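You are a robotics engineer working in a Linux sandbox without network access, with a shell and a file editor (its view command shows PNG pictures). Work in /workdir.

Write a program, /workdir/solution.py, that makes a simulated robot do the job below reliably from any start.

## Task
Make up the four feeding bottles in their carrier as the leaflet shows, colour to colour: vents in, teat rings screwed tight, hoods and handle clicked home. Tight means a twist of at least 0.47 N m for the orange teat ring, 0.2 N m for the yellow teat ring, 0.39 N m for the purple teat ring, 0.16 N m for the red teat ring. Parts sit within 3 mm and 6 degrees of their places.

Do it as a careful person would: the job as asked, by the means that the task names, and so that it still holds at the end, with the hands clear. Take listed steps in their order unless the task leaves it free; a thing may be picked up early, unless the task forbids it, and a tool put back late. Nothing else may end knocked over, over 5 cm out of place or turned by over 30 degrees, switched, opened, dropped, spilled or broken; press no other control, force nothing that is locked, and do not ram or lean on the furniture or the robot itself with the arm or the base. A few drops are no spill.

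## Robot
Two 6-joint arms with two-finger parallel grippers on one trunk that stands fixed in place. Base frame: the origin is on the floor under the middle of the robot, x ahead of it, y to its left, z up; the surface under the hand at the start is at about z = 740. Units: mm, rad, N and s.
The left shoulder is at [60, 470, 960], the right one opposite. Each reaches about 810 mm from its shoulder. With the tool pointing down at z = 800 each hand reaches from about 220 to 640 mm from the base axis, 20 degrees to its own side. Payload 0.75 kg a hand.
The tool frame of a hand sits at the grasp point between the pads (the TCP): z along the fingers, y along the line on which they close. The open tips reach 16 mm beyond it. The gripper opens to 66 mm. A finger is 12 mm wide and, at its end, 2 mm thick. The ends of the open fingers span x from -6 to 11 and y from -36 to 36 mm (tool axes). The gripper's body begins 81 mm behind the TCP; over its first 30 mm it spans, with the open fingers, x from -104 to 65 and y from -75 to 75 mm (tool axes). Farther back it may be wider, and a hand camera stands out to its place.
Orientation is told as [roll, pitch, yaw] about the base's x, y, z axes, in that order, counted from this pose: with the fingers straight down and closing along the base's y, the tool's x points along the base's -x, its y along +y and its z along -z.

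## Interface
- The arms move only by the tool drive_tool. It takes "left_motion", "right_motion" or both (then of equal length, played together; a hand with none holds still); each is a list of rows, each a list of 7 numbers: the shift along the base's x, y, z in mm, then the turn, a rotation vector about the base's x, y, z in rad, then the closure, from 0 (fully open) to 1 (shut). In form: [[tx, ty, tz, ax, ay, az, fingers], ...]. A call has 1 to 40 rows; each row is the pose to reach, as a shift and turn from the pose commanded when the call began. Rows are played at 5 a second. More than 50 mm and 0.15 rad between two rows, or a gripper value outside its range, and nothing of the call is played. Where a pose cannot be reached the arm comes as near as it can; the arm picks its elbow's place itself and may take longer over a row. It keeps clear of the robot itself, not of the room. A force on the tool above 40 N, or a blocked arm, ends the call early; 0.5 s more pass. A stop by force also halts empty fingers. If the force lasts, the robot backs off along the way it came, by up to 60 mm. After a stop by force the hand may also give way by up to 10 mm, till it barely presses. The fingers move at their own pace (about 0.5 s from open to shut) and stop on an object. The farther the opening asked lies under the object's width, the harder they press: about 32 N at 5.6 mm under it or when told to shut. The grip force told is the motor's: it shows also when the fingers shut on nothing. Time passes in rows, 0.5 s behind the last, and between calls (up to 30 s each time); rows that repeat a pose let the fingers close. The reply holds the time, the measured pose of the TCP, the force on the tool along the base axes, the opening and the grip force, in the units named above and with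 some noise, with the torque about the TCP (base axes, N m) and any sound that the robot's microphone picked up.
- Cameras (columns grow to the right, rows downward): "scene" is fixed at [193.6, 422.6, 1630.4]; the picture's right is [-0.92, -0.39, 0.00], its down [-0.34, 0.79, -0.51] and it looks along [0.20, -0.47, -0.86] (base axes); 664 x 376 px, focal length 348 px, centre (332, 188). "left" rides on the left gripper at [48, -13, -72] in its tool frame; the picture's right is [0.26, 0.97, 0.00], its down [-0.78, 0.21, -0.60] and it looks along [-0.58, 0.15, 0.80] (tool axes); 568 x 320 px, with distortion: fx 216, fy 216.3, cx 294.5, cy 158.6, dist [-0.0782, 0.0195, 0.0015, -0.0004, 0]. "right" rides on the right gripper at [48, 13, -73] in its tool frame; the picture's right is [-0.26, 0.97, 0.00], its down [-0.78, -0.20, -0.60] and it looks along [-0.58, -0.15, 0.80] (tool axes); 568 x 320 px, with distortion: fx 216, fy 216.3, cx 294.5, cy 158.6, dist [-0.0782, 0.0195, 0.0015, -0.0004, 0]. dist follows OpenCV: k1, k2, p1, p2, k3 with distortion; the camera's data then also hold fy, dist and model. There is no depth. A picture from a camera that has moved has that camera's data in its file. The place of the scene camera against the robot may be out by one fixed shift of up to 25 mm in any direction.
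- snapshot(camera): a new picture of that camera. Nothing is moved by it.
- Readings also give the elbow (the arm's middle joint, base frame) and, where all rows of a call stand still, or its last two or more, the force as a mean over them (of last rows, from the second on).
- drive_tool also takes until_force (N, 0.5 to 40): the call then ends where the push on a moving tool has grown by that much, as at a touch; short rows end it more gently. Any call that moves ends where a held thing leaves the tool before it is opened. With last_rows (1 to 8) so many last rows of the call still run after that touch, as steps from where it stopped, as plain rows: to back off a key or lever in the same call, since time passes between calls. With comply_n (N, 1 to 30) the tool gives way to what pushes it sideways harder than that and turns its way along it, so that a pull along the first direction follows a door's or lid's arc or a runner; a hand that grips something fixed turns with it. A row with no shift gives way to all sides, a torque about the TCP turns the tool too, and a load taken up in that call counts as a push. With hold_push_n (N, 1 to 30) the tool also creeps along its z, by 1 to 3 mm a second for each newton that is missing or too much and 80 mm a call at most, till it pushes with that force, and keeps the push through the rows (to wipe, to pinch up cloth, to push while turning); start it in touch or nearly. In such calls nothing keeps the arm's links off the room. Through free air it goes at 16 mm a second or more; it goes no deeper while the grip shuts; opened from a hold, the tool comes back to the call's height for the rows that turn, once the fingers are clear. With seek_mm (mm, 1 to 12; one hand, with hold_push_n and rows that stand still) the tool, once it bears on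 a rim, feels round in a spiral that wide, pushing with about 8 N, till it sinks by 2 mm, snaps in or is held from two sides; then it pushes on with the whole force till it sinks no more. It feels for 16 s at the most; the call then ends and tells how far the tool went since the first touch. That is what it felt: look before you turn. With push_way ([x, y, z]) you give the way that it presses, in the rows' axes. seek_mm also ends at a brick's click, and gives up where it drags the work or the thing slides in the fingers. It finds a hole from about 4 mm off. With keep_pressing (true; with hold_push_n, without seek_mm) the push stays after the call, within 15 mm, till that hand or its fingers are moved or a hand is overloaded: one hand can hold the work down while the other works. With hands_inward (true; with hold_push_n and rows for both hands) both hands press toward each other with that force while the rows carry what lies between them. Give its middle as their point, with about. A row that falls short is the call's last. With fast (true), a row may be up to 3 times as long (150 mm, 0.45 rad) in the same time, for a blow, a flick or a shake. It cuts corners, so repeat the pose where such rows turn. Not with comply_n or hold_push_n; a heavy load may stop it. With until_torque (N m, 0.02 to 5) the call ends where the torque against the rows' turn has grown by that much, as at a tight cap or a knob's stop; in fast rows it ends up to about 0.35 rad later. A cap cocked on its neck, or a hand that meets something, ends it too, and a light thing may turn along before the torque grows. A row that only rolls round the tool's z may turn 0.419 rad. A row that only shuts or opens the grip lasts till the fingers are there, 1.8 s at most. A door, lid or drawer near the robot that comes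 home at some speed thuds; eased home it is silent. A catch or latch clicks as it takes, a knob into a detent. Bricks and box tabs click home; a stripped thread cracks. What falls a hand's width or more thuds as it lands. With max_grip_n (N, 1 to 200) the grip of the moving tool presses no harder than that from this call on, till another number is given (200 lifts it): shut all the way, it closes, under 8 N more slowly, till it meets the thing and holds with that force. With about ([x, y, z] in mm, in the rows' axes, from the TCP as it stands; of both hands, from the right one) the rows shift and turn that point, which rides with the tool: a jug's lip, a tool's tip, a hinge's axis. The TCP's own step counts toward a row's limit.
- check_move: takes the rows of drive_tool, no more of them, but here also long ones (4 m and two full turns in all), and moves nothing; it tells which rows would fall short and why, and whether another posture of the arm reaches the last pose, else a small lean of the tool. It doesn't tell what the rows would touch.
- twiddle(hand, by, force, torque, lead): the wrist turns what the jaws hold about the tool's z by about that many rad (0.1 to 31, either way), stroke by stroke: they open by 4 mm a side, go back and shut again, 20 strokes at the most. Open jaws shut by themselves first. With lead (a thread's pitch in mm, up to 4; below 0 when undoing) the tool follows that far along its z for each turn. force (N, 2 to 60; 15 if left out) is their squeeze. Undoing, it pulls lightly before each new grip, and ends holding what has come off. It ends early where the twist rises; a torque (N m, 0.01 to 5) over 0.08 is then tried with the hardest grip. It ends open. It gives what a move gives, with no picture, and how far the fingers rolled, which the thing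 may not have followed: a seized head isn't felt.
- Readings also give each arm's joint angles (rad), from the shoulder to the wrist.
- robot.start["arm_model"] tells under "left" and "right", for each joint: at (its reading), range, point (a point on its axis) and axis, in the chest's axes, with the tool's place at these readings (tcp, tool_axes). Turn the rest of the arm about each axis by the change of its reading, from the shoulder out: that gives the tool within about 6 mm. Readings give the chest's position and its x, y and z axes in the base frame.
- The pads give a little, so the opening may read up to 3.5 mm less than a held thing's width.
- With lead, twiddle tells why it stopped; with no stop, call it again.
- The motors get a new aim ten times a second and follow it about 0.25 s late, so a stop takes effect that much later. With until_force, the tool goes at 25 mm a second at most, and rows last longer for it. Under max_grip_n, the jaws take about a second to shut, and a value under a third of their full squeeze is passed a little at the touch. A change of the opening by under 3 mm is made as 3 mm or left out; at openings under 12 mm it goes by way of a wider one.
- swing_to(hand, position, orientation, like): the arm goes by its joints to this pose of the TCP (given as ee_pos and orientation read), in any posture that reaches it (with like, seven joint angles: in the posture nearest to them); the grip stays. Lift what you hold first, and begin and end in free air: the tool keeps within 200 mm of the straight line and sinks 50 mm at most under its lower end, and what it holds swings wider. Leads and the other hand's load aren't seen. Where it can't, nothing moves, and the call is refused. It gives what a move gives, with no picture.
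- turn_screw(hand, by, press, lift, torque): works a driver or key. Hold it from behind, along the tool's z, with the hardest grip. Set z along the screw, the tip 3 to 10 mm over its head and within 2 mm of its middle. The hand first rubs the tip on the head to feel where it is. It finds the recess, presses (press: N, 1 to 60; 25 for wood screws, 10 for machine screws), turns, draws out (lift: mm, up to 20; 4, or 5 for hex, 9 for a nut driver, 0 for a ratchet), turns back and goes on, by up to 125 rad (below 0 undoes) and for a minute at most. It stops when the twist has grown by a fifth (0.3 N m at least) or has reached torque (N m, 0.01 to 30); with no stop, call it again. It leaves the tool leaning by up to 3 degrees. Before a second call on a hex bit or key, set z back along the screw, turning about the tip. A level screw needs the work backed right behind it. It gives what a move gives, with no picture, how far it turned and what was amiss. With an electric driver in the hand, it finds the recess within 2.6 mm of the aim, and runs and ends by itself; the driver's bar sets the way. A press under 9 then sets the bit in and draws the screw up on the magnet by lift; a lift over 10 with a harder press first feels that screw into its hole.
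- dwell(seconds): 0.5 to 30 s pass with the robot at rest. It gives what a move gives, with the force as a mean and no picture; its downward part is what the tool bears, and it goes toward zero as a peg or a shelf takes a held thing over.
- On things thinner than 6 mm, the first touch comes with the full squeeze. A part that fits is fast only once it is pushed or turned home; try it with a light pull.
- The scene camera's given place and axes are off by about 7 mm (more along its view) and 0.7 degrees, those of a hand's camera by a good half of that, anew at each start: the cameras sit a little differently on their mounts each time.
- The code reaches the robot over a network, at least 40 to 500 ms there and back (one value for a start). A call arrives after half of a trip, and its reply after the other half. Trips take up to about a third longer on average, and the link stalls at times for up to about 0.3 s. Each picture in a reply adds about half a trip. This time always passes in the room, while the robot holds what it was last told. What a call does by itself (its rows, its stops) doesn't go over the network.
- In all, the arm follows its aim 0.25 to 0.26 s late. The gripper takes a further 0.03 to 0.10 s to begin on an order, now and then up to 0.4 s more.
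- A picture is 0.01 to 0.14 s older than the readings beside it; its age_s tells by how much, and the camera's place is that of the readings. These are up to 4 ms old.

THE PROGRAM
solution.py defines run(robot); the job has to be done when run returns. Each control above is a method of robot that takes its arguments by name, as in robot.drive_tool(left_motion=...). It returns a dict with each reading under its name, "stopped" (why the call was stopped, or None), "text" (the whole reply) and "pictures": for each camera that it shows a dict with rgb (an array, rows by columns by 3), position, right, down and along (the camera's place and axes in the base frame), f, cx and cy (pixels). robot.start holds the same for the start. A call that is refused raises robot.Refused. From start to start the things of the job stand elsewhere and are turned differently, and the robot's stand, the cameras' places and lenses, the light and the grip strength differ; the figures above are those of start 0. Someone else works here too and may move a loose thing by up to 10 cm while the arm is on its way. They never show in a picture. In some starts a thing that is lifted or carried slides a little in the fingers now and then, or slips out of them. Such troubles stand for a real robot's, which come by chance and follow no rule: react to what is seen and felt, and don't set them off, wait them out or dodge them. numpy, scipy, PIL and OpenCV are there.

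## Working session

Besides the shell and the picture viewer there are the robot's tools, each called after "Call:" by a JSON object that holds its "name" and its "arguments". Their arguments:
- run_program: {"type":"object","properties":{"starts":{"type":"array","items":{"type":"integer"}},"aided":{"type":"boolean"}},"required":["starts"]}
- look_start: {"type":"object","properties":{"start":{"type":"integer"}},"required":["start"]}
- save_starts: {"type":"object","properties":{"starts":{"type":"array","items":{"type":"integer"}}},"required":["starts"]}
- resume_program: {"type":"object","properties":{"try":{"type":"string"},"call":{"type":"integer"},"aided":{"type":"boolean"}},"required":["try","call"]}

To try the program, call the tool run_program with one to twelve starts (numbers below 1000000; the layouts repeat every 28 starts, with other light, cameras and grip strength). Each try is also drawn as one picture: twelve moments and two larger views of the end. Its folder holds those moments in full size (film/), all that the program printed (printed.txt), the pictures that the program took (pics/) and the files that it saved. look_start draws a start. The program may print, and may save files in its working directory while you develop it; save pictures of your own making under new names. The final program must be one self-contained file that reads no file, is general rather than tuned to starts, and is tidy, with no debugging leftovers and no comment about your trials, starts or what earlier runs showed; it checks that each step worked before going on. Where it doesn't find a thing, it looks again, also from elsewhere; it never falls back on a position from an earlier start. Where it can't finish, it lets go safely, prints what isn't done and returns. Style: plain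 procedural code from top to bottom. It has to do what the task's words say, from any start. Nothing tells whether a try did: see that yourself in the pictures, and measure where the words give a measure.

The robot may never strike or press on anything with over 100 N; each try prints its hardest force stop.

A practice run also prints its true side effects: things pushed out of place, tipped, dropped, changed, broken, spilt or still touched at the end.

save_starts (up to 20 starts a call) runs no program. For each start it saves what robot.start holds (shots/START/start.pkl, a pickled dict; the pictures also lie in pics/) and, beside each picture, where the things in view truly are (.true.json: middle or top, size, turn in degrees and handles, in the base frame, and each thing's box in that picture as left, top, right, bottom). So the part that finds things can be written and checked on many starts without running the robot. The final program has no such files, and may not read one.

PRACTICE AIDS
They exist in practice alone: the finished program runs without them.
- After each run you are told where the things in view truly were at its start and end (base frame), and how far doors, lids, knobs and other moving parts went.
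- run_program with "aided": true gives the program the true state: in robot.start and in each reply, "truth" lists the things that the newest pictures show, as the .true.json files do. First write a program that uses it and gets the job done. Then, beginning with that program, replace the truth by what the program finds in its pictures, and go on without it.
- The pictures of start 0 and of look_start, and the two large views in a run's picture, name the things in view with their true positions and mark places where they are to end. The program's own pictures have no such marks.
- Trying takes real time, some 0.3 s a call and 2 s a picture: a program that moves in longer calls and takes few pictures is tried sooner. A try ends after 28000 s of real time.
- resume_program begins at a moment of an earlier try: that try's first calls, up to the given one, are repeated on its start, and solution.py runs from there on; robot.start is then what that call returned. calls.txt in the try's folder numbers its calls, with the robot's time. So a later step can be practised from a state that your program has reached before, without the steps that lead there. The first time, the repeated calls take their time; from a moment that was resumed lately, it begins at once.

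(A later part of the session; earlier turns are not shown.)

```bash
cd /workdir/dev; cat p3_vision.py p4_find.py
```

```text
# ---------------------------------------------------------------- pictures

STRIDE = 2
WOOD = np.array([0.6, 0.482, 0.348])
# Outline of the open finger nearer to the camera and of the farther one: (x, distance from the pad, z) in tool axes.
FINGER_LINES = ([(14.04, 14.27, -12), (8.41, 1.98, 16.33), (8.41, 0.31, 16.33), (-1.56, 0.31, 16.33), (-18.35, 4.9, -30)],
                [(13.94, 13.41, -12), (8.35, 0.86, 16.17), (8.35, -0.77, 16.17), (-1.46, -0.77, 16.17), (-18.53, 4.14, -30)])
FINGER_HULL = np.array([(8.6, 2, 16.4), (8.6, 0, 16.4), (-1.8, 0, 16.4), (-1.8, 2, 16.4), (14, 14, -12), (14, 0, -12),
                        (20, 21, -28), (23, 5, -45), (24, 27, -45), (-24, 5, -45), (-24, 27, -45), (22, 30, -62), (-24, 30, -62)])


def project(view, Y):
    """Pixels of points that are given in the camera's axes."""
    k1, k2, p1, p2 = view['dist'][:4]
    z = np.maximum(Y[..., 2], 1.0)
    x, y = Y[..., 0] / z, Y[..., 1] / z
    r2 = np.minimum(x * x + y * y, 4.0)
    g = 1 + k1 * r2 + k2 * r2 * r2
    return np.stack([view['f'] * (x * g + 2 * p1 * x * y + p2 * (r2 + 2 * x * x)) + view['cx'],
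                     view['fy'] * (y * g + p1 * (r2 + 2 * y * y) + 2 * p2 * x * y) + view['cy']], -1)


def rays(view, uv):
    k1, k2, p1, p2 = view['dist'][:4]
    x = xd = (uv[..., 0] - view['cx']) / view['f']
    y = yd = (uv[..., 1] - view['cy']) / view['fy']
    for _ in range(7):
        r2 = x * x + y * y
        g = 1 + k1 * r2 + k2 * r2 * r2
        x, y = (xd - 2 * p1 * x * y - p2 * (r2 + 2 * x * x)) / g, (yd - p1 * (r2 + 2 * y * y) - 2 * p2 * x * y) / g
    d = np.stack([x, y, np.ones_like(x)], -1)
    return d / np.linalg.norm(d, axis=-1, keepdims=True)


def camera(view):
    return true_camera(view['hand'], view['q'])


def pixels(view, X):
    return project(view, apply(inverse(camera(view)), X))


def on_level(view, uv, z):
    C = camera(view)
    d = C[:3, :3] @ rays(view, np.asarray(uv, float))
    return C[:3, 3] + d * (z - C[2, 3]) / min(d[2], -0.05)


def balanced(hand, rgb):
    """The picture with colour cast and brightness set by the wooden top."""
    image = rgb.astype(np.float32) / 255
    h, s, v = cv2.split(cv2.cvtColor(cv2.GaussianBlur(image, (0, 0), 1.0), cv2.COLOR_RGB2HSV))
    wood = image[(h > 24) & (h < 42) & (s > 0.25) & (s < 0.56) & (v > 0.2)]
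    if len(wood) > 8000 or 'gain' not in S[hand]:
        tone = np.median(wood / wood[:, :1], 0) * np.median(wood[:, 0]) if len(wood) else WOOD
        S[hand]['gain'] = (WOOD / tone).astype(np.float32)
    return image * S[hand]['gain']


def shade_maps(image):
    """For each shade, how well each pixel shows it; and the black pixels, which belong to the robot."""
    h, s, v = cv2.split(cv2.cvtColor(cv2.GaussianBlur(image, (0, 0), 0.6), cv2.COLOR_RGB2HSV))
    h = (h + 40) % 360 - 40
    maps = [ramp(h, -25, -15) * ramp(h, 17, 11) * ramp(s, 0.25, 0.4),
            ramp(h, 11, 17) * ramp(h, 40, 34) * ramp(s + 0.018 * (32 - np.minimum(h, 32)), 0.5, 0.6),
            ramp(h, 39, 45) * ramp(h, 80, 68) * ramp(s, 0.32, 0.48),
            ramp(h, 222, 238) * ramp(h, 315, 295) * ramp(s, 0.17, 0.3),
            ramp(h, 186, 194) * ramp(h, 222, 214) * ramp(s, 0.4, 0.55),
            ramp(s, 0.2, 0.12) * ramp(v, 0.3, 0.4),
            ramp(h, 110, 130) * ramp(h, 195, 182) * ramp(s, 0.12, 0.2)]
    return np.array(maps, np.float32) * ramp(v, 0.1, 0.16), (v < 0.12) | ((v < 0.25) & (s < 0.22))


def finger_mask(view):
    mask = np.zeros(view['image'].shape[:2], np.uint8)
    to_camera = inverse(nudged(S[view['hand']]['mount'], S[view['hand']]['error'][12:18]))
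    for side in (-1, 1):
        Y = apply(to_camera, (FINGER_HULL + (0, view['opening'] / 2, 0)) * (1, side, 1))
        hull = cv2.convexHull((Y[:, :2] / np.maximum(Y[:, 2:], 4)).astype(np.float32))[:, 0]
        rim = np.concatenate([np.linspace(a, b, 24) for a, b in zip(hull, np.roll(hull, -1, 0))])
        cv2.fillPoly(mask, [np.int32(np.round(project(view, np.c_[rim, np.ones(len(rim))] * 100)))], 1)
    return cv2.dilate(mask, np.ones((3, 3), np.uint8)) > 0


def shrink(image):
    return cv2.blur(image.astype(np.float32), (3, 3))[::STRIDE, ::STRIDE]


def make_view(hand, picture):
    arm = S[hand]
    view = {key: picture[key] for key in ('f', 'fy', 'cx', 'cy', 'dist')}
    arm['q'] = backward(hand, picture_pose(picture) @ inverse(arm['mount']), arm['q'][4])
    view.update(hand=hand, q=arm['q'], opening=arm['opening'], image=balanced(hand, picture['rgb']))
    view['maps'], black = shade_maps(view['image'])
    view['hidden'] = (black | finger_mask(view)).astype(np.float32)
    view['small'] = np.array([shrink(m) for m in view['maps']])
    view['open'] = (shrink(view['hidden']) < 0.3).astype(np.float32)
    if 'rays' not in arm:
        rows, columns = np.mgrid[:black.shape[0]:STRIDE, :black.shape[1]:STRIDE]
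        arm['rays'] = rays(view, np.dstack([columns, rows]).astype(float))
    return view


# ---------------------------------------------------------------- what a picture should show

def bodies_of(some):
    return [(thing, part, where(thing) @ part['place']) for thing in some for part in thing['pieces']]


def cast(bodies, origin, directions):
    """For each ray: the distance to the first body that it meets, the shade there, and that body's number."""
    depth = np.full(len(directions), 1e9)
    shade, owner = np.full((2, len(directions)), -1)
    for number, (_, part, T) in enumerate(bodies):
        profile = part['profile']
        low, high = profile[:, 1].min(), profile[:, 1].max()
        w = apply(T, (0, 0, (low + high) / 2)) - origin
        along = directions @ w
        near = np.nonzero((w @ w - along * np.abs(along)) < profile[:, 0].max() ** 2 + (high - low) ** 2 / 4 + 1)[0]
        if not len(near):
            continue
        o, d = (origin - T[:3, 3]) @ T[:3, :3], directions[near] @ T[:3, :3]
        r0, z0 = profile[:-1, :1], profile[:-1, 1:]
        dr, dz = np.diff(profile, axis=0).T[:, :, None]
        dz = np.where(np.abs(dz) < 0.02, 0.02, dz)
        slope = dr / dz
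        radius = r0 + slope * (o[2] - z0)
        a = d[:, 0] ** 2 + d[:, 1] ** 2 - (slope * d[:, 2]) ** 2 + 1e-12
        b = o[0] * d[:, 0] + o[1] * d[:, 1] - radius * slope * d[:, 2]
        square = b * b - a * (o[0] ** 2 + o[1] ** 2 - radius ** 2)
        t = (np.array([-1, 1])[:, None, None] * np.sqrt(np.maximum(square, 0)) - b) / a
        share = (o[2] + t * d[:, 2] - z0) / dz
        t = np.where((square > 0) & (share >= 0) & (share <= 1) & (t > 0), t, 1e9).min(0)
        first = t.min(0) < depth[near]
        depth[near[first]] = t.min(0)[first]
        shade[near[first]] = part['shades'][t.argmin(0)[first]]
        owner[near[first]] = number
    return depth, shade, owner


def outline_points(part, eye, focal):
    """Points and tangents along the corners and the flanks of a piece, as seen from eye in the piece's axes."""
    profile = part['profile']
    scale = focal / norm(eye - (0, 0, profile[:, 1].mean())) / 3.0
    distance, azimuth = np.hypot(eye[0], eye[1]) + 1e-9, np.arctan2(eye[1], eye[0])
    points, tangents = [np.zeros((0, 3))], [np.zeros((0, 3))]
    for r, z in profile[list(part['sharp'])]:
        if r > 1:
            n = int(np.clip(2 * np.pi * r * scale, 12, 90))
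            a = azimuth + (np.arange(n) + 0.5) * 2 * np.pi / n
            points.append(np.c_[r * np.cos(a), r * np.sin(a), np.full(n, z)])
            tangents.append(np.c_[-np.sin(a), np.cos(a), np.zeros(n)])
    for k in range(len(profile) - 1):
        (r, z), (dr, dz) = profile[k], profile[k + 1] - profile[k]
        if k in part['sharp'] and k + 1 in part['sharp'] and abs(dz) > 0.1:
            cosine = (r + dr / dz * (eye[2] - z)) / distance
            if abs(cosine) < 1:
                n = int(max(1, np.hypot(dr, dz) * scale * distance / norm(eye)))
                for side in (-1, 1):
                    out = heading(azimuth + side * np.arccos(cosine))
                    points.append(out * r + UP * z + (np.arange(n)[:, None] + 0.5) / n * (out * dr + UP * dz))
                    tangents.append(np.tile(unit(out * dr + UP * dz), (n, 1)))
    return np.concatenate(points), np.concatenate(tangents)


def sample(image, uv, outside=0.0):
    return map_coordinates(image, [uv[..., 1], uv[..., 0]], order=1, cval=outside)


def expected_edges(view, wanted):
    """For each wanted thing: the points of its outline that should be seen, with outward normals and inner shades."""
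    C = camera(view)
    to_camera = inverse(C)
    bodies = bodies_of(S['things'])
    found = []
    for number, (thing, part, T) in enumerate(bodies):
        if not among(thing, wanted):
            continue
        points, tangents = outline_points(part, apply(inverse(T), C[:3, 3]), view['f'])
        Y = apply(to_camera @ T, points)
        uv = project(view, Y)
        along = project(view, apply(to_camera @ T, points + 0.01 * tangents)) - uv
        normal = along[:, ::-1] * (1, -1) / (np.linalg.norm(along, axis=1, keepdims=True) + 1e-12)
        keep = (Y[:, 2] > 0.4 * np.linalg.norm(Y, axis=1)) & (sample(view['hidden'], uv, 1.0) < 0.5)
        found.append(np.c_[apply(part['place'], points), uv, normal, np.linalg.norm(Y, axis=1), np.full(len(Y), number)][keep])
    found = np.concatenate(found + [np.zeros((0, 9))])
    points, uv, normal, distance, number = found[:, :3], found[:, 3:5], found[:, 5:7], found[:, 7], found[:, 8].astype(int)
    probes = np.concatenate([uv + step * normal for step in (0.15, -0.15, 1.8, -1.8)])
    depth, shade, owner = (a.reshape(4, -1) for a in cast(bodies, C[:3, 3], rays(view, probes) @ C[:3, :3].T))
    own = (owner[:2] == number) & (shade[:2] < SHADES.index('green')) & (np.abs(depth[:2] - distance) < 6)
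    keep = (own[0] != own[1]) & (shade[0] != shade[1]) & (shade[0] == shade[2]) & (shade[1] == shade[3])
    keep &= depth[:2].min(0) > distance - 6
    normal = np.where(own[0][:, None], -normal, normal)
    inner = np.where(own[0], shade[0], shade[1])
    edges = []
    for thing in wanted:
        mine = keep & np.isin(number, [k for k, body in enumerate(bodies) if body[0] is thing])
        if mine.sum() >= 4:
            edges.append((thing, points[mine], normal[mine], inner[mine]))
    return edges


def find_edges(view, uv, normal, inner, reach):
    """Searches along the normals for the pixel where the inner shade ends; also tells which were found and open to view."""
    steps = np.arange(-reach - 3, reach + 3.01, 0.5)
    line = uv[:, None] + steps[None, :, None] * normal[:, None]
    colour = np.stack([sample(view['image'][..., k], line) for k in range(3)], -1)
    shade = map_coordinates(view['maps'], [np.repeat(inner[:, None], len(steps), 1), line[..., 1], line[..., 0]], order=1)
    hidden = sample(view['hidden'], line, 1.0)
    k, row = np.arange(6, len(steps) - 6), np.arange(len(uv))
    step = colour[:, k - 1] - colour[:, k + 1]
    score = np.linalg.norm(step - 0.6 * step.mean(-1, keepdims=True), axis=-1) * np.exp(-0.5 * (steps[k] / reach) ** 2)
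    score *= np.maximum(shade[:, k - 3] + shade[:, k - 4] - shade[:, k + 3] - shade[:, k + 5], 0) / 2
    best = k[score.argmax(1)]
    inside, outside = colour[row, best - 3], colour[row, best + 3]
    axis = inside - outside - 0.6 * (inside - outside).mean(-1, keepdims=True)
    share = np.stack([((colour[row, best + j] - outside) * axis).sum(-1) for j in range(-3, 4)], 1)
    share = np.clip(share / (((inside - outside) * axis).sum(-1, keepdims=True) + 1e-9), 0, 1)
    offset = steps[best] - 1.75 + 0.5 * share.sum(1)
    free = np.max([hidden[row, best + j] for j in (-4, 0, 4, 6)], 0) < 0.3
    return uv + offset[:, None] * normal, free & (score.max(1) > 0.008), free


def match_mask(view, mask, shade, reach, ignore=None):
    """Slides a predicted patch over the picture. Gives the best overlap, its shift in pixels and the share in view."""
    pad = int(reach / STRIDE) + 1
    rim = 3
    hull = np.zeros((np.ptp(rows) + 2 * rim + 1, np.ptp(columns) + 2 * rim + 1), np.uint8)
    inside = np.zeros(hull.shape, np.float32)
    inside[rows - rows.min() + rim, columns - columns.min() + rim] = 1
    cv2.fillConvexPoly(hull, cv2.convexHull(np.argwhere(inside)[:, ::-1].astype(np.int32)), 1)
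    around = cv2.dilate(hull, cv2.getStructuringElement(cv2.MORPH_ELLIPSE, (2 * rim + 1,) * 2)) - inside
    if ignore is not None:
        around *= 1 - np.pad(ignore, rim)[rows.min():rows.max() + 2 * rim + 1, columns.min():columns.max() + 2 * rim + 1]
    window = np.s_[rows.min():rows.max() + 2 * (rim + pad) + 1, columns.min():columns.max() + 2 * (rim + pad) + 1]
    visible = np.pad(view['open'], rim + pad)[window]
    shown = np.pad(view['small'][shade], rim + pad)[window] * visible
    hit, spill, area = (cv2.matchTemplate(a, b.astype(np.float32), cv2.TM_CCORR)
                        for a, b in ((shown, inside), (shown, around), (visible, inside)))
    score = hit / (area + spill + 0.05 * len(rows) + 2)
    away = np.hypot(*np.mgrid[-pad:pad + 1, -pad:pad + 1]) / pad
    row, column = np.unravel_index((score - 0.05 * away ** 2).argmax(), score.shape)
    return score[row, column], np.array([column - pad, row - pad]) * float(STRIDE), area[row, column] / len(rows)


# ---------------------------------------------------------------- the filter

def normal_rows(view, C, X, normal, origin):
    """How far points move along their normals in the picture for a twist of their thing about origin."""
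    Y = apply(inverse(C), X)
    uv = project(view, Y)
    slope = np.stack([((project(view, Y + step) - uv) * normal).sum(1) / 0.01 for step in np.eye(3) * 0.01], 1) @ C[:3, :3].T
    return uv, np.c_[slope, np.cross(X - origin, slope) * CRAD]


def relative_jacobian(thing, C, camera_jacobian):
    return thing_jacobian(thing) - lever(where(thing)[:3, 3] - C[:3, 3]) @ camera_jacobian


def correct(view, sights, saved, change, spread, floor):
    """One robust step of the filter. A sight is (thing, points in its axes, normals, pixels where they were found)."""
    P = S['P']
    floor = np.diag(np.square([floor] * 3 + [2 * floor] * 3))
    camera_jacobian = arm_jacobian(true_camera, view['hand'], view['q'])
    links = [relative_jacobian(sight[0], camera(view), camera_jacobian) for sight in sights]
    for width in (3 * spread, 1.5 * spread, spread):
        C = camera(view)
        H, g = np.zeros(P.shape), np.zeros(len(P))
        for (thing, points, normal, found), link in zip(sights, links):
            T = where(thing)
            uv, J = normal_rows(view, C, apply(T, points), normal, T[:3, 3])
            residual = ((uv - found) * normal).sum(1)
            weight = 1 / (spread ** 2 + residual ** 2 * (spread / width) ** 2)
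            information = J.T @ (J * weight[:, None])
            cap = np.linalg.inv(np.eye(6) + information @ floor)
            H += link.T @ cap @ information @ link
            g += link.T @ cap @ J.T @ (weight * residual)
        posterior = np.linalg.solve(np.eye(len(P)) + P @ H, P)
        change = posterior @ (H @ change - g)
        set_state(saved, change)
    return change, (posterior + posterior.T) / 2


def render(view, bodies):
    """On the small grid: the points that the rays meet, the shades there and the numbers of the bodies."""
    C, grid = camera(view), S[view['hand']]['rays']
    directions = grid.reshape(-1, 3) @ C[:3, :3].T
    depth, shades, owner = cast(bodies, C[:3, 3], directions)
    return (C[:3, 3] + directions * depth[:, None]).reshape(grid.shape), shades.reshape(grid.shape[:2]), owner.reshape(grid.shape[:2])


def coarse_sights(view, wanted):
    """Finds each piece's patch of colour near where it is expected; marks the things that should be in plain view."""
    C = camera(view)
    bodies = bodies_of(S['things'])
    points, shades, owner = render(view, bodies)
    camera_jacobian = arm_jacobian(true_camera, view['hand'], view['q'])
    sights = []
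    for number, (thing, part, T) in enumerate(bodies):
        shade = part['shades'].min()
        mask = (owner == number) & (shades == shade)
        area = (mask * view['open']).sum()
        if not among(thing, wanted) or shade > SHADES.index('blue') or area < 12:
            continue
        X = points[mask].mean(0)
        uv, J = normal_rows(view, C, np.array([X, X]), np.eye(2), where(thing)[:3, 3])
        J = J @ relative_jacobian(thing, C, camera_jacobian)
        reach = np.clip(3 * np.sqrt(np.linalg.eigvalsh(J @ S['P'] @ J.T).max()), 6, 90)
        others = cv2.dilate(((shades == shade) & (owner != number)).astype(np.uint8), np.ones((3, 3), np.uint8))
        score, shift, share = match_mask(view, mask, shade, reach, others)
        if score > 0.35 and share > 0.3:
            sights.append((thing, apply(inverse(where(thing)), [X, X]), np.eye(2), uv + shift))
        central = angle(X - C[:3, 3], C[:3, 2]) < 0.85 and sample(1 - view['hidden'], uv[:1])[0] > 0.5
        central &= thing['on'] is not None or unit(X - C[:3, 3])[2] < -0.3
        thing['shown'] |= central and area > max(30, 0.5 * mask.sum())
    return sights


def forget_posture(hand):
    """What was learnt about the arm's error near its last posture fades as the arm moves."""
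    arm = S[hand]
    kept = 0.0 if arm['looked'] is None else 0.97 * np.exp(-norm(arm['q'] - arm['looked']) / 0.6)
    local = slice(ARM_STATE[hand].start + 18, ARM_STATE[hand].stop)
    arm['error'][18:] *= kept
    S['P'][local, :] *= kept
    S['P'][:, local] *= kept
    S['P'][local, local] += np.diag(ARM_SIGMA[18:] ** 2) * (1 - kept ** 2)
    arm['looked'] = arm['q']


def absorb(view, wanted):
    """Fits things to a picture. A thing's support is then the share of its open outline that was found."""
    for thing in wanted:
        thing['support'], thing['shown'] = 0.0, False
    saved, change, posterior = save_state(), np.zeros(len(S['P'])), S['P']
    coarse = coarse_sights(view, wanted)
    if not coarse:
        return
    change, _ = correct(view, coarse, saved, change, 3.0, 1.0)
    wanted = [t for t in wanted if any(sight[0] is t for sight in coarse)]
    for reach in (7, 4, 3, 2):
        if reach in (7, 3):
            edges = expected_edges(view, wanted)
        sights = []
        for thing, points, normal, inner in edges:
            uv = pixels(view, apply(where(thing), points))
            found, good, free = find_edges(view, uv, normal, inner, reach)
            close = good & (np.linalg.norm(found - uv, axis=1) < 1.0)
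            thing['support'] = close.sum() / (free.sum() + 3)
            if good.sum() >= 4 and (reach > 3 or thing['support'] > 0.3):
                sights.append((thing, points[good], normal[good], found[good]))
        change, posterior = correct(view, sights, saved, change, 0.3 * reach, 0.25)
    S['P'] = posterior


def calibrate_mount(view):
    """Finds where the camera truly sits on the hand from the outline of the open fingers."""
    arm = S[view['hand']]
    points, tangents = [], []
    for side in (-1, 1):
        line = np.array(FINGER_LINES[0 if side * arm['mount'][1, 3] > 0 else 1]) + (0, view['opening'] / 2, 0)
        line = line * (1, side, 1)
        for k, shares in ((0, np.linspace(0, 0.9, 14)), (2, np.linspace(0.25, 0.75, 4)), (3, np.linspace(0.08, 1, 16))):
            points.append(line[k] + shares[:, None] * (line[k + 1] - line[k]))
            tangents.append(np.tile(-side * unit(line[k + 1] - line[k]), (len(shares), 1)))
    points, tangents = np.concatenate(points), np.concatenate(tangents)
    bright = cv2.GaussianBlur(view['image'].max(-1), (0, 0), 0.6)
    state = slice(ARM_STATE[view['hand']].start + 12, ARM_STATE[view['hand']].start + 18)
    P, before, change = S['P'], save_state(), np.zeros(len(S['P']))
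    for reach in (22, 16, 10, 6, 4, 2, 2):
        C = nudged(arm['mount'], arm['error'][12:18])
        uv = project(view, apply(inverse(C), points))
        along = project(view, apply(inverse(C), points + 0.01 * tangents)) - uv
        normal = along[:, ::-1] * (1, -1) / np.linalg.norm(along, axis=1, keepdims=True)
        steps = np.arange(-reach - 3, reach + 3.01, 0.5)
        line = sample(bright, uv[:, None] + steps[None, :, None] * normal[:, None])
        k, row = np.arange(6, len(steps) - 6), np.arange(len(uv))
        score = (line[:, k + 1] - line[:, k - 1]) / (0.06 + line[:, k - 4]) * np.exp(-0.5 * (steps[k] / reach) ** 2)
        best = k[score.argmax(1)]
        dark, light = line[row, best - 4], line[row, best + 5]
        share = np.stack([(light - line[row, best + j]) / (light - dark + 1e-6) for j in range(-4, 6)], 1)
        offset = steps[best] - 2.25 + 0.5 * np.clip(share, 0, 1).sum(1)
        weight = (light - dark > 0.1) / (0.1 * reach ** 2 + offset ** 2)
        J = np.zeros((len(uv), len(P)))
        J[:, state] = -normal_rows(view, C, points, normal, C[:3, 3])[1]
        H = J.T @ (J * weight[:, None])
        posterior = np.linalg.solve(np.eye(len(P)) + P @ H, P)
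        change = posterior @ (H @ change + J.T @ (weight * offset))
        set_state(before, change)
    if np.mean((light - dark > 0.1) & (np.abs(offset) < 0.7)) < 0.6:
        set_state(before, 0 * change)
        return False
    S['P'] = (posterior + posterior.T) / 2
    return True


# ---------------------------------------------------------------- finding things

# How a thing can come to rest: the tilt of its axis and the height of its foot over the floor.
RESTS = {'socket': [(0, 0)], 'bottle': [(0, 0), (1.571, 24.8)], 'vent': [(0, 0), (1.39, 5)], 'ring': [(0, 0), (1.85, 23)],
         'hood': [(0, 0), (3.142, 48), (1.65, 22.5)], 'handle': [(0, 0), (1.571, 8)]}
IN_HAND = np.array([2.0, 0.4, 2.0, 0.6, 2.5, 0.6])
SLID = np.array([12.0, 1.0, 12.0, 1.2, 9.0, 1.2])


def upright(thing):
    return where(thing)[2, 2] > 0.95


def lies(thing):
    return thing['on'] is None and not upright(thing)


def doubt(thing, xy):
    """How unsure the pose of a loose thing is when its place is known to xy."""
    if thing['kind'] == 'handle' or not upright(thing):
        tilt = 1.5 if upright(thing) else 6.0
        return np.array([xy, xy, tilt / 2, tilt, tilt, min(xy, 15) + 3])
    return standing(xy, xy * 0.6 if thing['kind'] == 'carrier' else 0.0)


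def refit(view, thing, pose, sigma):
    """Tries a new pose for a thing, which is kept if the picture bears it out."""
    saved, P, on, supports = save_state(), S['P'].copy(), thing['on'], [(t['support'], t['shown']) for t in S['things']]
    put(thing, on if on in HANDS else None, pose, np.zeros(6))
    loosen(thing, sigma if np.ndim(sigma) else doubt(thing, sigma))
    absorb(view, family(thing))
    if max(t['support'] for t in family(thing)) > (0.7 if on in HANDS else 0.55):
        thing['lost'] = False
        return True
    S['P'], thing['on'] = P, on
    set_state(saved, np.zeros(len(P)))
    for t, (support, shown) in zip(S['things'], supports):
        t['support'], t['shown'] = support, shown
    return False


def lay_down(thing):
    """Takes into account that a lying thing touches the table or a tray."""
    T = where(thing)
    balls = lining(thing, T)
    heights = balls[:, 2] - balls[:, 3] - floor_under(balls[:, :3])
    lowest = heights.argmin()
    J = (lever(balls[lowest, :3] - T[:3, 3]) @ thing_jacobian(thing))[2]
    gain = S['P'] @ J / (J @ S['P'] @ J + 2.5 ** 2 + max(heights[lowest], 0) ** 2)
    set_state(save_state(), -gain * heights[lowest])
    S['P'] -= np.outer(gain, J @ S['P'])


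def best_rest(view, blob, kind, colour, shade, anyhow):
    """The pose at which a kind of thing best explains a patch of colour, and how well."""
    pieces = shape(kind, colour)
    tinted = pieces[0]['profile'][np.nonzero(pieces[0]['shades'] == shade)[0][:, None] + (0, 1)].reshape(-1, 2)
    middle = apply(pieces[0]['place'], (0, 0, np.average(tinted[:, 1], weights=tinted[:, 0] + 1)))
    centre = np.argwhere(blob).mean(0)[::-1] * STRIDE
    reach = 4 + 0.25 * STRIDE * np.ptp(np.argwhere(blob), axis=0).max()
    best = (0.0, None)
    for tilt, height in RESTS[kind][:None if anyhow else 1]:
        for yaw in np.arange(0, 6.28, 0.262) if 0 < tilt < 3 else np.arange(0, 3.14, 0.262) if kind == 'handle' else [0.0]:
            R = rot_z(yaw) @ rot_y(tilt)
            level, uv = floor_under(on_level(view, centre, TRAY + 20)) + height + R[2] @ middle, centre
            for _ in range(3):
                pose = frame(on_level(view, uv, level) - R @ middle, R)
                mask = render(view, [(None, part, pose @ part['place']) for part in pieces])[1] == shade
                if not 0.3 < (mask * view['open']).sum() / blob.sum() < 3:
                    break
                score, shift, share = match_mask(view, mask, shade, reach)
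                uv = uv + shift
                if share > 0.6 and score > best[0]:
                    best = (score, frame(on_level(view, uv, level) - R @ middle, R))
                if norm(shift) < 5 or score < 0.4:
                    break
    return best


def on_a_tray(view, point):
    if 'trays' not in view:
        view['trays'] = np.zeros(view['open'].shape, np.uint8)
        green = cv2.morphologyEx(np.uint8(view['small'][SHADES.index('green')] > 0.5), cv2.MORPH_CLOSE, np.ones((5, 5), np.uint8))
        for contour in cv2.findContours(green, cv2.RETR_EXTERNAL, cv2.CHAIN_APPROX_SIMPLE)[0]:
            if cv2.contourArea(contour) > 400:
                cv2.fillConvexPoly(view['trays'], cv2.convexHull(contour), 1)
    return sample(view['trays'].astype(np.float32), pixels(view, point[None]) / STRIDE)[0] > 0.3


def wanted_kinds(colour):
    """The kinds of thing of a colour whose place isn't known."""
    counts = {'vent': 4, 'handle': 1} if colour is None else {'bottle': 1, 'ring': 1, 'hood': 1}
    kinds = [kind for kind, n in counts.items() if sum(not t['lost'] for t in things(kind, colour)) < n]
    return kinds + ['socket'] * (colour is not None and all(t['lost'] for t in things('carrier')))


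def carrier_pose(sockets):
    """The pose of the carrier that fits at least three of the sockets found."""
    best = (2, None)
    for colour, a in sockets:
        for other, b in sockets:
            if other != colour:
                d, e = b - a, np.subtract(SOCKETS[other], SOCKETS[colour])
                R = rot_z(np.arctan2(d[1], d[0]) - np.arctan2(e[1], e[0]))
                pose = frame(np.r_[((a + b) / 2)[:2] - R[:2, :2] @ (SOCKETS[colour] + e / 2), TABLE], R)
                best = max(best, (len({c for c, p in sockets if norm(apply(pose, (*SOCKETS[c], 0)) - p) < 14}), pose), key=lambda o: o[0])
    return best[1]


def enter(view, kind, colour, pose):
    """Takes up a thing that was found, as a new one or as the lost one."""
    lost = [t for t in things(kind, colour) if t['lost']]
    if lost:
        return refit(view, min(lost, key=lambda t: norm(where(t)[:3, 3] - pose[:3, 3])), pose, 12.0)
    thing = add_thing(kind, colour, pose, np.zeros(6))
    if not refit(view, thing, pose, 12.0 if 'desk' in S else 40.0):
        drop_thing(thing)


def discover(view):
    """Looks for missing things among the patches of colour that nothing explains."""
    if not any(wanted_kinds(colour) for colour in COLOURS + (None,)):
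        return
    bodies = bodies_of([t for t in S['things'] if not t['lost']])
    shades = render(view, bodies)[1]
    sockets = []
    for shade, colour in enumerate(COLOURS + (None,)):
        explained = cv2.dilate(np.uint8(shades == shade), np.ones((5, 5), np.uint8))
        count, labels = cv2.connectedComponents(np.uint8(view['small'][shade] * view['open'] > 0.5) * (1 - explained))
        found = []
        for blob in (labels == k for k in range(1, count) if wanted_kinds(colour)):
            spot = on_level(view, np.argwhere(blob).mean(0)[::-1] * STRIDE, TRAY + 30)
            if blob.sum() >= 14 and 150 < spot[0] < 900 and abs(spot[1]) < 750:
                sight = spot - camera(view)[:3, 3]
                close = norm(sight) < 520 and unit(sight)[2] < -0.42
                fits = [(*best_rest(view, blob, kind, colour, shade, close and ('desk' in S or kind == 'vent')), kind)
                        for kind in wanted_kinds(colour)]
                found.append(max(fits, key=lambda fit: fit[0]))
        for score, pose, kind in sorted((fit for fit in found if fit[0] > 0.5), key=lambda fit: -fit[0]):
            if kind == 'socket':
                sockets.append((colour, pose[:3, 3]))
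            elif kind in wanted_kinds(colour):
                foot = apply(pose, (0, 0, 50 * (kind == 'vent')))
                if apply(inverse(S['desk']), foot)[0] < 230 if 'desk' in S else on_a_tray(view, foot):
                    enter(view, kind, colour, pose)
    pose = carrier_pose(sockets)
    if pose is not None:
        enter(view, 'carrier', None, pose)


def look(hand):
    """Takes a picture with a hand's camera and brings all that it shows up to date."""
    view = make_view(hand, S['robot'].snapshot(camera=hand)['pictures'][hand])
    for arm in HANDS:
        forget_posture(arm)
    if S[hand]['mounted'] < 2 and view['opening'] > 63:
        S[hand]['mounted'] += calibrate_mount(view)
    for thing in S['things']:
        if thing['on'] is None or thing['on'] in HANDS:
            loosen(thing, 0.03 * doubt(thing, 5) if thing['on'] is None else 0.15 * IN_HAND)
    absorb(view, S['things'])
    for thing in S['things'][:]:
        support = max(t['support'] for t in family(thing))
        if support > 0.5:
            thing['lost'] = False
        elif thing['shown'] and support < 0.3 and thing['on'] is None:
            thing['lost'] = not (refit(view, thing, where(thing), 5.0) or refit(view, thing, where(thing), 35.0))
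        elif thing['shown'] and support < 0.3 and thing['on'] in HANDS:
            any(refit(view, thing, where(thing), sigma) for sigma in (2 * IN_HAND, SLID))
    discover(view)
    for thing in S['things']:
        if lies(thing) and thing['support'] > 0.5:
            lay_down(thing)
    return view
```

```bash
cd /workdir/dev; cat p5_plan.py p6_motion.py
```

```text
# ---------------------------------------------------------------- room to move

# Balls (x, y, z, radius) in the tool's axes; a finger's y counts from its pad.
FINGER = np.array([(0, 1.2, 14.5, 2), (6.5, 1.2, 14.5, 2), (-1.5, 2.5, 8, 3), (7, 2.5, 8, 3), (-2.5, 4.5, 0, 4.8), (7, 4.5, 0, 4.8),
                   (-4.5, 7.5, -10, 7), (8, 7.5, -10, 7), (-7, 11, -22, 9), (10, 11, -22, 9), (-11, 15, -36, 11), (13, 15, -36, 11),
                   (-13, 16, -52, 13), (14, 16, -52, 13)])
PALM = np.array([(x, y, -87, 20) for x in (-8, 8) for y in range(-60, 61, 24)]
                + [(x, y, z, 17) for x, z in ((-96.5, -110.8), (-78.3, -119.2)) for y in (-10, 10)]
                + [(-52, 0, -120, 16), (-18, 0, -118, 27), (5, 0, -120, 27), (0, 0, -155, 31), (0, 0, -185, 33), (0, 0, -205, 34)])
LENS = np.array([(53, 15, -81, 15), (35, 10, -87, 10)])
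LEVERS = np.array([450, 450, 400, 150, 200, 110])
AZIMUTHS = np.radians(np.arange(0, 360, 5))
BACK = 60.0


def solids_of(some):
    rows = [np.zeros((0, 9))]
    for thing in some:
        T = where(thing)
        rows.append(np.c_[apply(T, thing['bulk'][:, :3]), thing['bulk'][:, 3:6] @ T[:3, :3].T, thing['bulk'][:, 6:]])
    return np.concatenate(rows)


def lining(thing, pose):
    """Balls that line a thing and its riders at a pose."""
    balls = []
    for row in solids_of(family(thing)):
        axes, r = swing(UP, row[3:6]), min(row[6], 8.0)
        around = [heading(a) * (row[6] - r) for a in np.arange(0, 6.28, 0.785 if row[6] > 10 else 7)]
        along = np.linspace(-1, 1, 2 + int(row[7] / 12)) * max(row[7] - 0.7 * r, 0)
        X = np.array([row[:3] + axes @ (out + UP * z) for out in around for z in along])
        balls.append(np.c_[apply(pose @ inverse(where(thing)), X), np.full(len(X), r)])
    return np.concatenate(balls)


def load_balls(hand):
    """The balls of what a hand holds, in the tool's axes."""
    return lining(held_by(hand), held_by(hand)['pose']) if held_by(hand) else np.zeros((0, 4))


def arm_balls(hand, q, opening, load=np.zeros((0, 4))):
    """The balls of the fingers, the hand, its load and the forearm for a list of postures."""
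    fingers = FINGER + np.broadcast_to(opening, len(q))[:, None, None] * np.array([0, 0.5, 0, 0])
    rigid = np.concatenate([PALM, LENS * (1, np.sign(S[hand]['mount'][1, 3]), 1, 1), load])
    balls = np.concatenate([fingers, fingers * (1, -1, 1, 1), np.broadcast_to(rigid, (len(q), *rigid.shape))], 1)
    T = true_tool(hand, q)
    balls[..., :3] = balls[..., :3] @ T[:, :3, :3].transpose(0, 2, 1) + T[:, None, :3, 3]
    elbow, wrist, _ = links(hand, q)
    forearm = wrist[:, None] + np.linspace(0.13, 1, 7)[:, None] * (elbow - wrist)[:, None]
    return np.concatenate([balls, np.concatenate([forearm, np.full((len(q), 7, 1), 35.0)], 2)], 1)


def arm_solids(hand, more=None):
    """The room that an arm takes up now and, with some to spare, in more postures."""
    balls = arm_balls(hand, S[hand]['q'][None], S[hand]['opening'])[0]
    if more is not None:
        balls = np.concatenate([balls, *arm_balls(hand, np.array(more), OPEN) + (0, 0, 0, 25)])
    return np.c_[balls[:, :3], np.tile((0, 0, 1, 0, 0), (len(balls), 1)), balls[:, 3]]


def solids_but(thing=None):
    return solids_of([t for t in S['things'] if thing is None or not among(t, family(thing))])


def gaps(balls, solids):
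    """The gap between each ball and the nearest solid."""
    X, r, gap = balls[:, :3], balls[:, 3], np.full(len(balls), 30.0)
    reach = np.hypot(solids[:, 6], solids[:, 7]) + solids[:, 8] + 30
    for row, size in zip(solids, reach):
        near = np.nonzero(np.abs(X[:, 1] - row[1]) < size + r)[0]
        near = near[np.abs(X[near] - row[:3]).max(1) < size + r[near]]
        if len(near):
            d = X[near] - row[:3]
            along = d @ row[3:6]
            a, b = np.sqrt(np.maximum((d * d).sum(1) - along ** 2, 0)) - row[6], np.abs(along) - row[7]
            distance = np.hypot(np.maximum(a, 0), np.maximum(b, 0)) + np.minimum(np.maximum(a, b), 0) - row[8] - r[near]
            gap[near] = np.minimum(gap[near], distance)
    return gap


def clearance(hand, q, opening, solids, load=np.zeros((0, 4))):
    """For each posture: the least gap to the solids, the table, the leaflet, what may lie beside the work, and the robot's plate."""
    balls = arm_balls(hand, q, opening, load).reshape(-1, 4)
    X = balls[:, :3]
    if 'desk' in S:
        x, y, z = apply(inverse(S['desk']), X).T
        sides = apply(inverse(S['desk']), [t['pose'][:3, 3] for t in S['things'] if t['on'] is None] + [tool(hand)[:3, 3]])[:, 1]
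        beside = np.minimum(max(480, sides.max() + 140) - y, y - min(-480, sides.min() - 140))
        room = np.minimum.reduce([X[:, 2] - floor_under(X), 0.85 * (170 + 0.6 * z - x), np.maximum.reduce([beside, z - 110, -200 - x])])
    else:
        room = X[:, 2] - TRAY - 200
    room = np.minimum(room, np.maximum(X[:, 0] - 205, X[:, 2] - 818))
    return np.minimum(room - balls[:, 3], gaps(balls, solids)).reshape(len(q), -1).min(1)


def strain(q):
    """How awkward a posture is; infinite where it leaves no room for corrections."""
    _, shoulder, elbow, forearm, wrist, roll = np.moveaxis(q, -1, 0)
    good = (shoulder < 1.15) & (elbow > 0.55) & (elbow < 2.85) & (np.abs(forearm) < 2.6) & (np.abs(roll) < 2.8)
    good &= (wrist > -1.7) & (wrist < 2.08) & (np.abs(wrist) > 0.25)
    return np.where(good, 2 * ramp(elbow, 0.9, 0.5) + ramp(np.abs(wrist), 0.6, 0.2) + 0.15 * forearm ** 2 + 0.05 * roll ** 2, np.inf)


def postures(hand, lines):
    """For lines of tool poses: the joint angles along each on the better side of the wrist, and the strain."""
    q = np.array([joints_for(hand, lines, side) for side in (1, -1)])
    cost = np.where(np.abs(q - q[:, :, :1]).max((2, 3)) < 0.9, strain(q).max(2), np.inf)
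    return q[cost.argmin(0), np.arange(len(lines))], cost.min(0)


def backed(T, by):
    return shifted(T, -by * T[..., :3, 2])


def lift_for(thing, pose):
    """How far a thing at this pose has to rise to be free of what it stands in."""
    if pose[2, 2] < 0.9:
        return 45.0
    rows = solids_but(thing)
    around = (np.abs(rows[:, 5]) > 0.9) & (np.linalg.norm(rows[:, :2] - pose[:2, 3], axis=1) < rows[:, 6] + 3)
    return max([25.0, *(rows[around, 2] + rows[around, 7] - pose[2, 3] + 12)])


def rate(hand, thing, pose, tools, wide, width):
    """The cost of taking or leaving a thing at a pose, for each tool pose (in its axes), and the postures of its lines."""
    T, lift = pose @ tools, lift_for(thing, pose)
    lines = np.stack([backed(T, BACK * k / 3) for k in range(4)] + [shifted(T, UP * lift * k / 3) for k in (1, 2, 3)], 1)
    q, cost = postures(hand, lines)
    wide, width = np.broadcast_to(wide, len(T)), np.broadcast_to(width, len(T))
    actual = thing['on'], thing['pose']
    thing['on'], thing['pose'] = None, pose
    with_it, without = solids_but(), solids_but(thing)
    thing['on'], thing['pose'] = actual
    gap = np.full(len(T), 30.0)
    for k in range(7):
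        good = np.nonzero(np.isfinite(cost) & (gap > -3))[0]
        if len(good):
            here = clearance(hand, q[good, k], wide[good] if k < 4 else width[good], with_it if k < 4 else without)
            gap[good] = np.minimum(gap[good], here)
    return np.where(gap > -3, cost + 8 * np.exp(-np.maximum(gap, 0) / 3) + 20 * ramp(gap, 0.5, -3), np.inf), q


def legs(a, b):
    """Postures from a to b, such that no other joint moves while the wrist passes its straight position."""
    if a[4] * b[4] > 0:
        return [b]
    middle = a + (b - a) * a[4] / (a[4] - b[4])
    return [np.r_[middle[:4], np.copysign(0.25, q[4]), middle[5]] for q in (a, b)] + [b]


def route(hand, goal):
    """Postures through which the arm gets to the goal without touching anything; None if there are none."""
    start, held = S[hand]['q'], held_by(hand)
    solids, load = np.concatenate([solids_but(held), arm_solids(OTHER[hand])]), load_balls(hand)
    opening = S[hand]['opening'] if held else max(S[hand]['opening'], OPEN * (1 - S[hand]['closure']))
    ends = np.array([start, goal])
    given = clearance(hand, ends, opening, solids, load) - 1.5
    axis = held['pose'][:3, 2] if held else UP
    level = min(true_tool(hand, ends)[:, 2, :3] @ axis) - 0.45 if held and held['kind'] == 'bottle' else -2
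    nodes = [start, goal]
    for q in ends:
        T = true_tool(hand, q)
        inward = unit((S[hand]['shoulder'] - T[:3, 3]) * (1, 1, 0))
        for rise, back in ((50, 0), (100, 0), (170, 0), (80, 50), (170, 80), (260, 120)):
            nodes.append(joints_for(hand, shifted(T, UP * rise + inward * back), q[4]))
    nodes += [joints_for(hand, grasp_pose(S[hand]['shoulder'] + 330 * heading(S[hand]['sign'] * q[0]) + UP * 130, S[hand]['sign'] * q[0], 0.3), 1)
              for q in ends]
    nodes = nodes[:2] + [q for q in nodes[2:] if np.isfinite(strain(q))]

    def is_free(a, b, margin):
        stops = [a] + legs(a, b)
        q = np.concatenate([np.linspace(a, b, 2 + int(norm((b - a) * LEVERS) / 18)) for a, b in zip(stops, stops[1:])])
        need = np.minimum(margin, (given + 0.2 * np.linalg.norm((q[:, None] - ends) * LEVERS, axis=2)).min(1))
        return (clearance(hand, q, opening, solids, load) >= need).all() and (true_tool(hand, q)[:, 2, :3] @ axis >= level).all()

    def scattered(n):
        """Postures somewhere above the straight way, with a bottle held upright, and others near those known."""
        noise = random.normal(0, 0.3, (2, n, 6)) * (0.5, 0.5, 0.7, 1.5, 1, 2)
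        q = start + random.random((n, 1)) * (goal - start) + noise[0]
        T = shifted(true_tool(hand, q), UP * random.uniform(0, 200, (n, 1)))
        if level > 0:
            T[:, :3, :3] = [swing(R @ axis, UP) @ R for R in T[:, :3, :3]]
        q = random.permutation(np.r_[joints_for(hand, T, q[:, 4]), np.array(nodes)[random.integers(len(nodes), size=n)] + noise[1]])
        return q[np.isfinite(strain(q)) & (true_tool(hand, q)[:, 2, :3] @ axis >= level)]

    random = np.random.default_rng(0)
    for margin, extra in ((20, 0), (18, 25), (10, 30), (4, 10)):
        more = scattered(80)
        nodes += list(more[clearance(hand, more, opening, solids, load) > margin][:extra])
        wrists = np.array(nodes)[:, 4]
        lengths = np.linalg.norm((np.array(nodes)[:, None] - nodes) * LEVERS, axis=2) + 60 + 200 * (np.outer(wrists, wrists) < 0)
        checked = set()
        for _ in range(90):
            distance, before = dijkstra(lengths, indices=1, return_predecessors=True)
            if not np.isfinite(distance[0]):
                break
            path = [0]
            while path[-1] != 1:
                path.append(before[path[-1]])
            for a, b in zip(path, path[1:]):
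                if (a, b) not in checked and not is_free(nodes[a], nodes[b], margin):
                    lengths[a, b] = lengths[b, a] = np.inf
                    break
                checked.add((a, b))
            else:
                return [q for a, b in zip(path, path[1:]) for q in legs(nodes[a], nodes[b])]
    return None


def tool_axes(azimuth, tilt, flip=0):
    """The fingers close level; they point down and, by tilt, toward the azimuth. The camera is behind unless flipped."""
    return rot_z(azimuth) @ rot_y(-np.asarray(tilt)) @ DOWN_TOOL @ rot_z(np.pi * np.asarray(flip))


def grasp_pose(point, azimuth, tilt):
    return frame(point, tool_axes(azimuth, tilt))


def viewpoint(hand, target, distance, direction, others=None):
    """A posture from which the camera has the target in the open part of its picture, about along the direction."""
    azimuth, tilt, flip = (a.ravel() for a in np.meshgrid(AZIMUTHS[::3], np.radians(np.arange(-30, 81, 10)), (0, 1)))
    R, mount = tool_axes(azimuth, tilt, flip), S[hand]['mount']
    ray = mount[:3, :3] @ unit((0, -0.36, 1))
    solids = np.concatenate([solids_but(held_by(hand)), arm_solids(OTHER[hand], others)])
    for scale in (1, 1.25, 1.55):
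        q, cost = postures(hand, frame(target - R @ (mount[:3, 3] + scale * distance * ray), R)[:, None])
        q = q[:, 0]
        cost = cost + 6 * np.arccos(np.clip(R @ ray @ unit(direction), -1, 1)) + 0.3 * np.abs(q - S[hand]['q']).sum(1)
        order = np.argsort(cost)[:min(60, np.isfinite(cost).sum())]
        free = order[clearance(hand, q[order], OPEN, solids, load_balls(hand)) > 25] if len(order) else order
        if len(free):
            return q[free[0]]
    return None


# ---------------------------------------------------------------- moving

STIFFNESS = np.array([43.0, 250.0, 230.0, 40.0, 40.0, 10.0])


def sag(hand, q):
    """How far gravity pulls each joint from its command."""
    upper, fore = np.sin(q[1] + S[hand]['bend']), np.sin(q[1] + q[2])
    out, side, _ = rot_z(-S[hand]['sign'] * q[0]) @ forward(hand, q)[:3, 2]
    return np.array([0, 17.5 * upper + 9.3 * fore + 5.1 * out, 10.4 * fore + 3 * out, 12 * side * fore * S[hand]['sign'], 5 * out, 0]) / 1000


def slack(hand, q):
    """How far friction lets each joint stand behind its command."""
    return np.array([0.0062, 0.004 + 0.44 * abs(sag(hand, q)[1]), 0.0092, 0.0033, 0.003, 0.0048])


def give(hand, q, force):
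    """The lead of the command at which the tool presses with a force."""
    here = forward(hand, q)[:3, 3]
    return np.array([(forward(hand, q + step)[:3, 3] - here) @ force for step in np.eye(6) * 1e-3]) / STIFFNESS


def between(A, B, share):
    return nudged(A, twist(A, B) * share)


def track(hand, waypoints, step):
    """Joint readings, one set for each row, that lead the true tool along straight lines through the waypoints."""
    A, path = tool(hand), [S[hand]['q']]
    for B in waypoints:
        d = twist(A, B)
        n = int(max(1, np.ceil(norm(d[:3]) / step), np.ceil(norm(d[3:]) * CRAD / 0.12)))
        for k in range(1, n + 1):
            path.append(joints_for(hand, between(A, B, k / n), path[-1][4]))
        A = B
    return path[1:]


def aims_for(hand, path):
    """The commands that make the joints follow a path: each leads its joint by the slack."""
    q, aims = S[hand]['q'], []
    lag = np.clip(S[hand]['lag'], -1.6 * slack(hand, q), 1.6 * slack(hand, q))
    for target in path:
        way = np.where(np.abs(target - q) > 0.0012, np.sign(target - q), 0)
        near = np.abs(target - S[hand]['q']) < 0.012
        lag = np.where(way != 0, way * np.maximum(0.9 * slack(hand, target), way * lag * near), lag)
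        q = np.where(way != 0, target, q)
        aims.append(q + lag - sag(hand, q))
    return aims


def command(hand):
    arm = S[hand]
    return arm['q'] + arm['lag'] - sag(hand, arm['q'])


def paced(hand, aims):
    """The aims with as many put between them as the rows' limits ask for."""
    rows = [command(hand)]
    for aim in aims:
        start, n = rows[-1], 1
        while True:
            steps = start + np.linspace(0, 1, n + 1)[:, None] * (aim - start)
            poses = forward(hand, steps)
            d = np.array([twist(A, B) for A, B in zip(poses, poses[1:])])
            only_rolls = np.abs(aim - start)[:5].max() < 1e-6
            if np.linalg.norm(d[:, :3], axis=1).max() < 48 and np.linalg.norm(d[:, 3:], axis=1).max() < (40 if only_rolls else 14.5):
                break
            n += 1
        rows.extend(steps[1:])
    return rows[1:]


def order(control, hand, aim, /, **arguments):
    """Sends a call that leaves a hand's joints commanded to an aim. Tells whether it ran to its end."""
    commands = {OTHER[hand]: command(OTHER[hand]), hand: aim}
    try:
        reply = take_readings(getattr(S['robot'], control)(**arguments))
    except S['robot'].Refused:
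        return False
    S['snapped'] |= any(sound in reply['text'].partition('heard:')[2] for sound in ('snap', 'click'))
    done = not reply['stopped'] and 'out of reach' not in reply['text']
    for h in HANDS:
        holding(h)
        known = h != hand or (done and aim is not None)
        S[h]['lag'] = commands[h] - S[h]['q'] + sag(h, S[h]['q']) if known else np.zeros(6)
    return done


def drive(hand, aims, **options):
    aims = paced(hand, aims)
    for part in (aims[k:k + 40] for k in range(0, len(aims), 40)):
        now = forward(hand, command(hand))
        rows = [[*map(float, twist(now, forward(hand, q)) * np.repeat([1, CRAD], 3)), S[hand]['closure']] for q in part]
        if not order('drive_tool', hand, part[-1], **{hand + '_motion': rows}, **options):
            return False
    return True


def swing_wrist(hand, q):
    aim = q - sag(hand, q)
    T = forward(hand, aim)
    return order('swing_to', hand, aim, hand=hand, position=T[:3, 3].tolist(), like=np.insert(aim, 2, 0).tolist(),
                 orientation=Rotation.from_matrix(T[:3, :3] @ DOWN_TOOL).as_euler('xyz').tolist())


def follow(hand, path, free=True, **options):
    """Leads the joints through postures. In free air each joint that moved is known to trail by its slack."""
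    arm = S[hand]
    last = path[-1] - ([arm['q']] + path)[-2]
    done = drive(hand, aims_for(hand, path + path[-1:]), **options)
    if free and done:
        arm['lag'] += 0.4 * (np.abs(last) > 0.006) * (np.sign(last) * slack(hand, arm['q']) - arm['lag'])
    return done


def move(hand, *waypoints, step=25.0, **options):
    path = track(hand, waypoints, step)
    limits = S[hand]['limits']
    if np.abs(np.diff([S[hand]['q']] + path, axis=0)).max() > 0.7:
        return False
    return follow(hand, [np.clip(q, limits[:, 0] + (0.03, 0.03, 0.25, 0.03, 0.03, 0.03), limits[:, 1] - 0.03) for q in path], **options)


def settle(hand, T, within=0.8, tries=3):
    for _ in range(tries):
        d = twist(tool(hand), T)
        if (norm(d[:3]) < within and norm(d[3:]) < within) or not move(hand, T):
            break


def set_opening(hand, opening):
    """The opening that the fingers take with the next move."""
    S[hand]['closure'] = float(np.clip(1 - opening / OPEN, 0, 1))


def set_grip(hand, opening, **options):
    set_opening(hand, opening)
    return drive(hand, [command(hand)], **options)


def travel(hand, goal):
    """Takes the arm to a posture on a free way."""
    for _ in range(8):
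        path = None if goal is None else route(hand, goal)
        if path is None:
            return False
        start = S[hand]['q']
        while path:
            n = next((k for k, q in enumerate(path) if q[4] * S[hand]['q'][4] < 0), len(path))
            done = follow(hand, [q for q in path[:n] for _ in range(2)][:-1]) if n else swing_wrist(hand, path[0])
            if S['reply']['stopped']:
                return False
            if not done or np.abs(S[hand]['q'] - path[max(n - 1, 0)]).max() > 0.15:
                break
            path = path[max(n, 1):]
        else:
            return True
        if norm(S[hand]['q'] - start) < 0.05:
            break
    return False


def lean_on(hand, q, force, rows=3):
    """Presses with a force on what the tool touches in posture q."""
    start = command(hand)
    aim = q - sag(hand, q) + give(hand, q, force)
    return drive(hand, [start + (aim - start) * min(k / rows, 1) for k in range(1, rows + 3)])


def push_home(hand, T, forces):
    """Presses down ever harder with the tool at this pose, until something is heard to snap in."""
    q = joints_for(hand, T, S[hand]['q'][4])
    for force in forces:
        if S['snapped'] or not lean_on(hand, q, -force * UP):
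            break
    lean_on(hand, q, 0 * UP)
    return S['snapped']


def outward(hand, point):
    d = point - S[hand]['shoulder']
    return np.arctan2(d[1], d[0])


def view_from(hand, target, distance, turn, lean):
    """Looks at a point from a distance; the sight line leans away from the shoulder and is turned about the vertical."""
    direction = heading(outward(hand, target) + turn) * np.sin(lean) - UP * np.cos(lean)
    arrived = travel(hand, viewpoint(hand, np.asarray(target, float), distance, direction))
    if arrived:
        look(hand)
    return arrived
```

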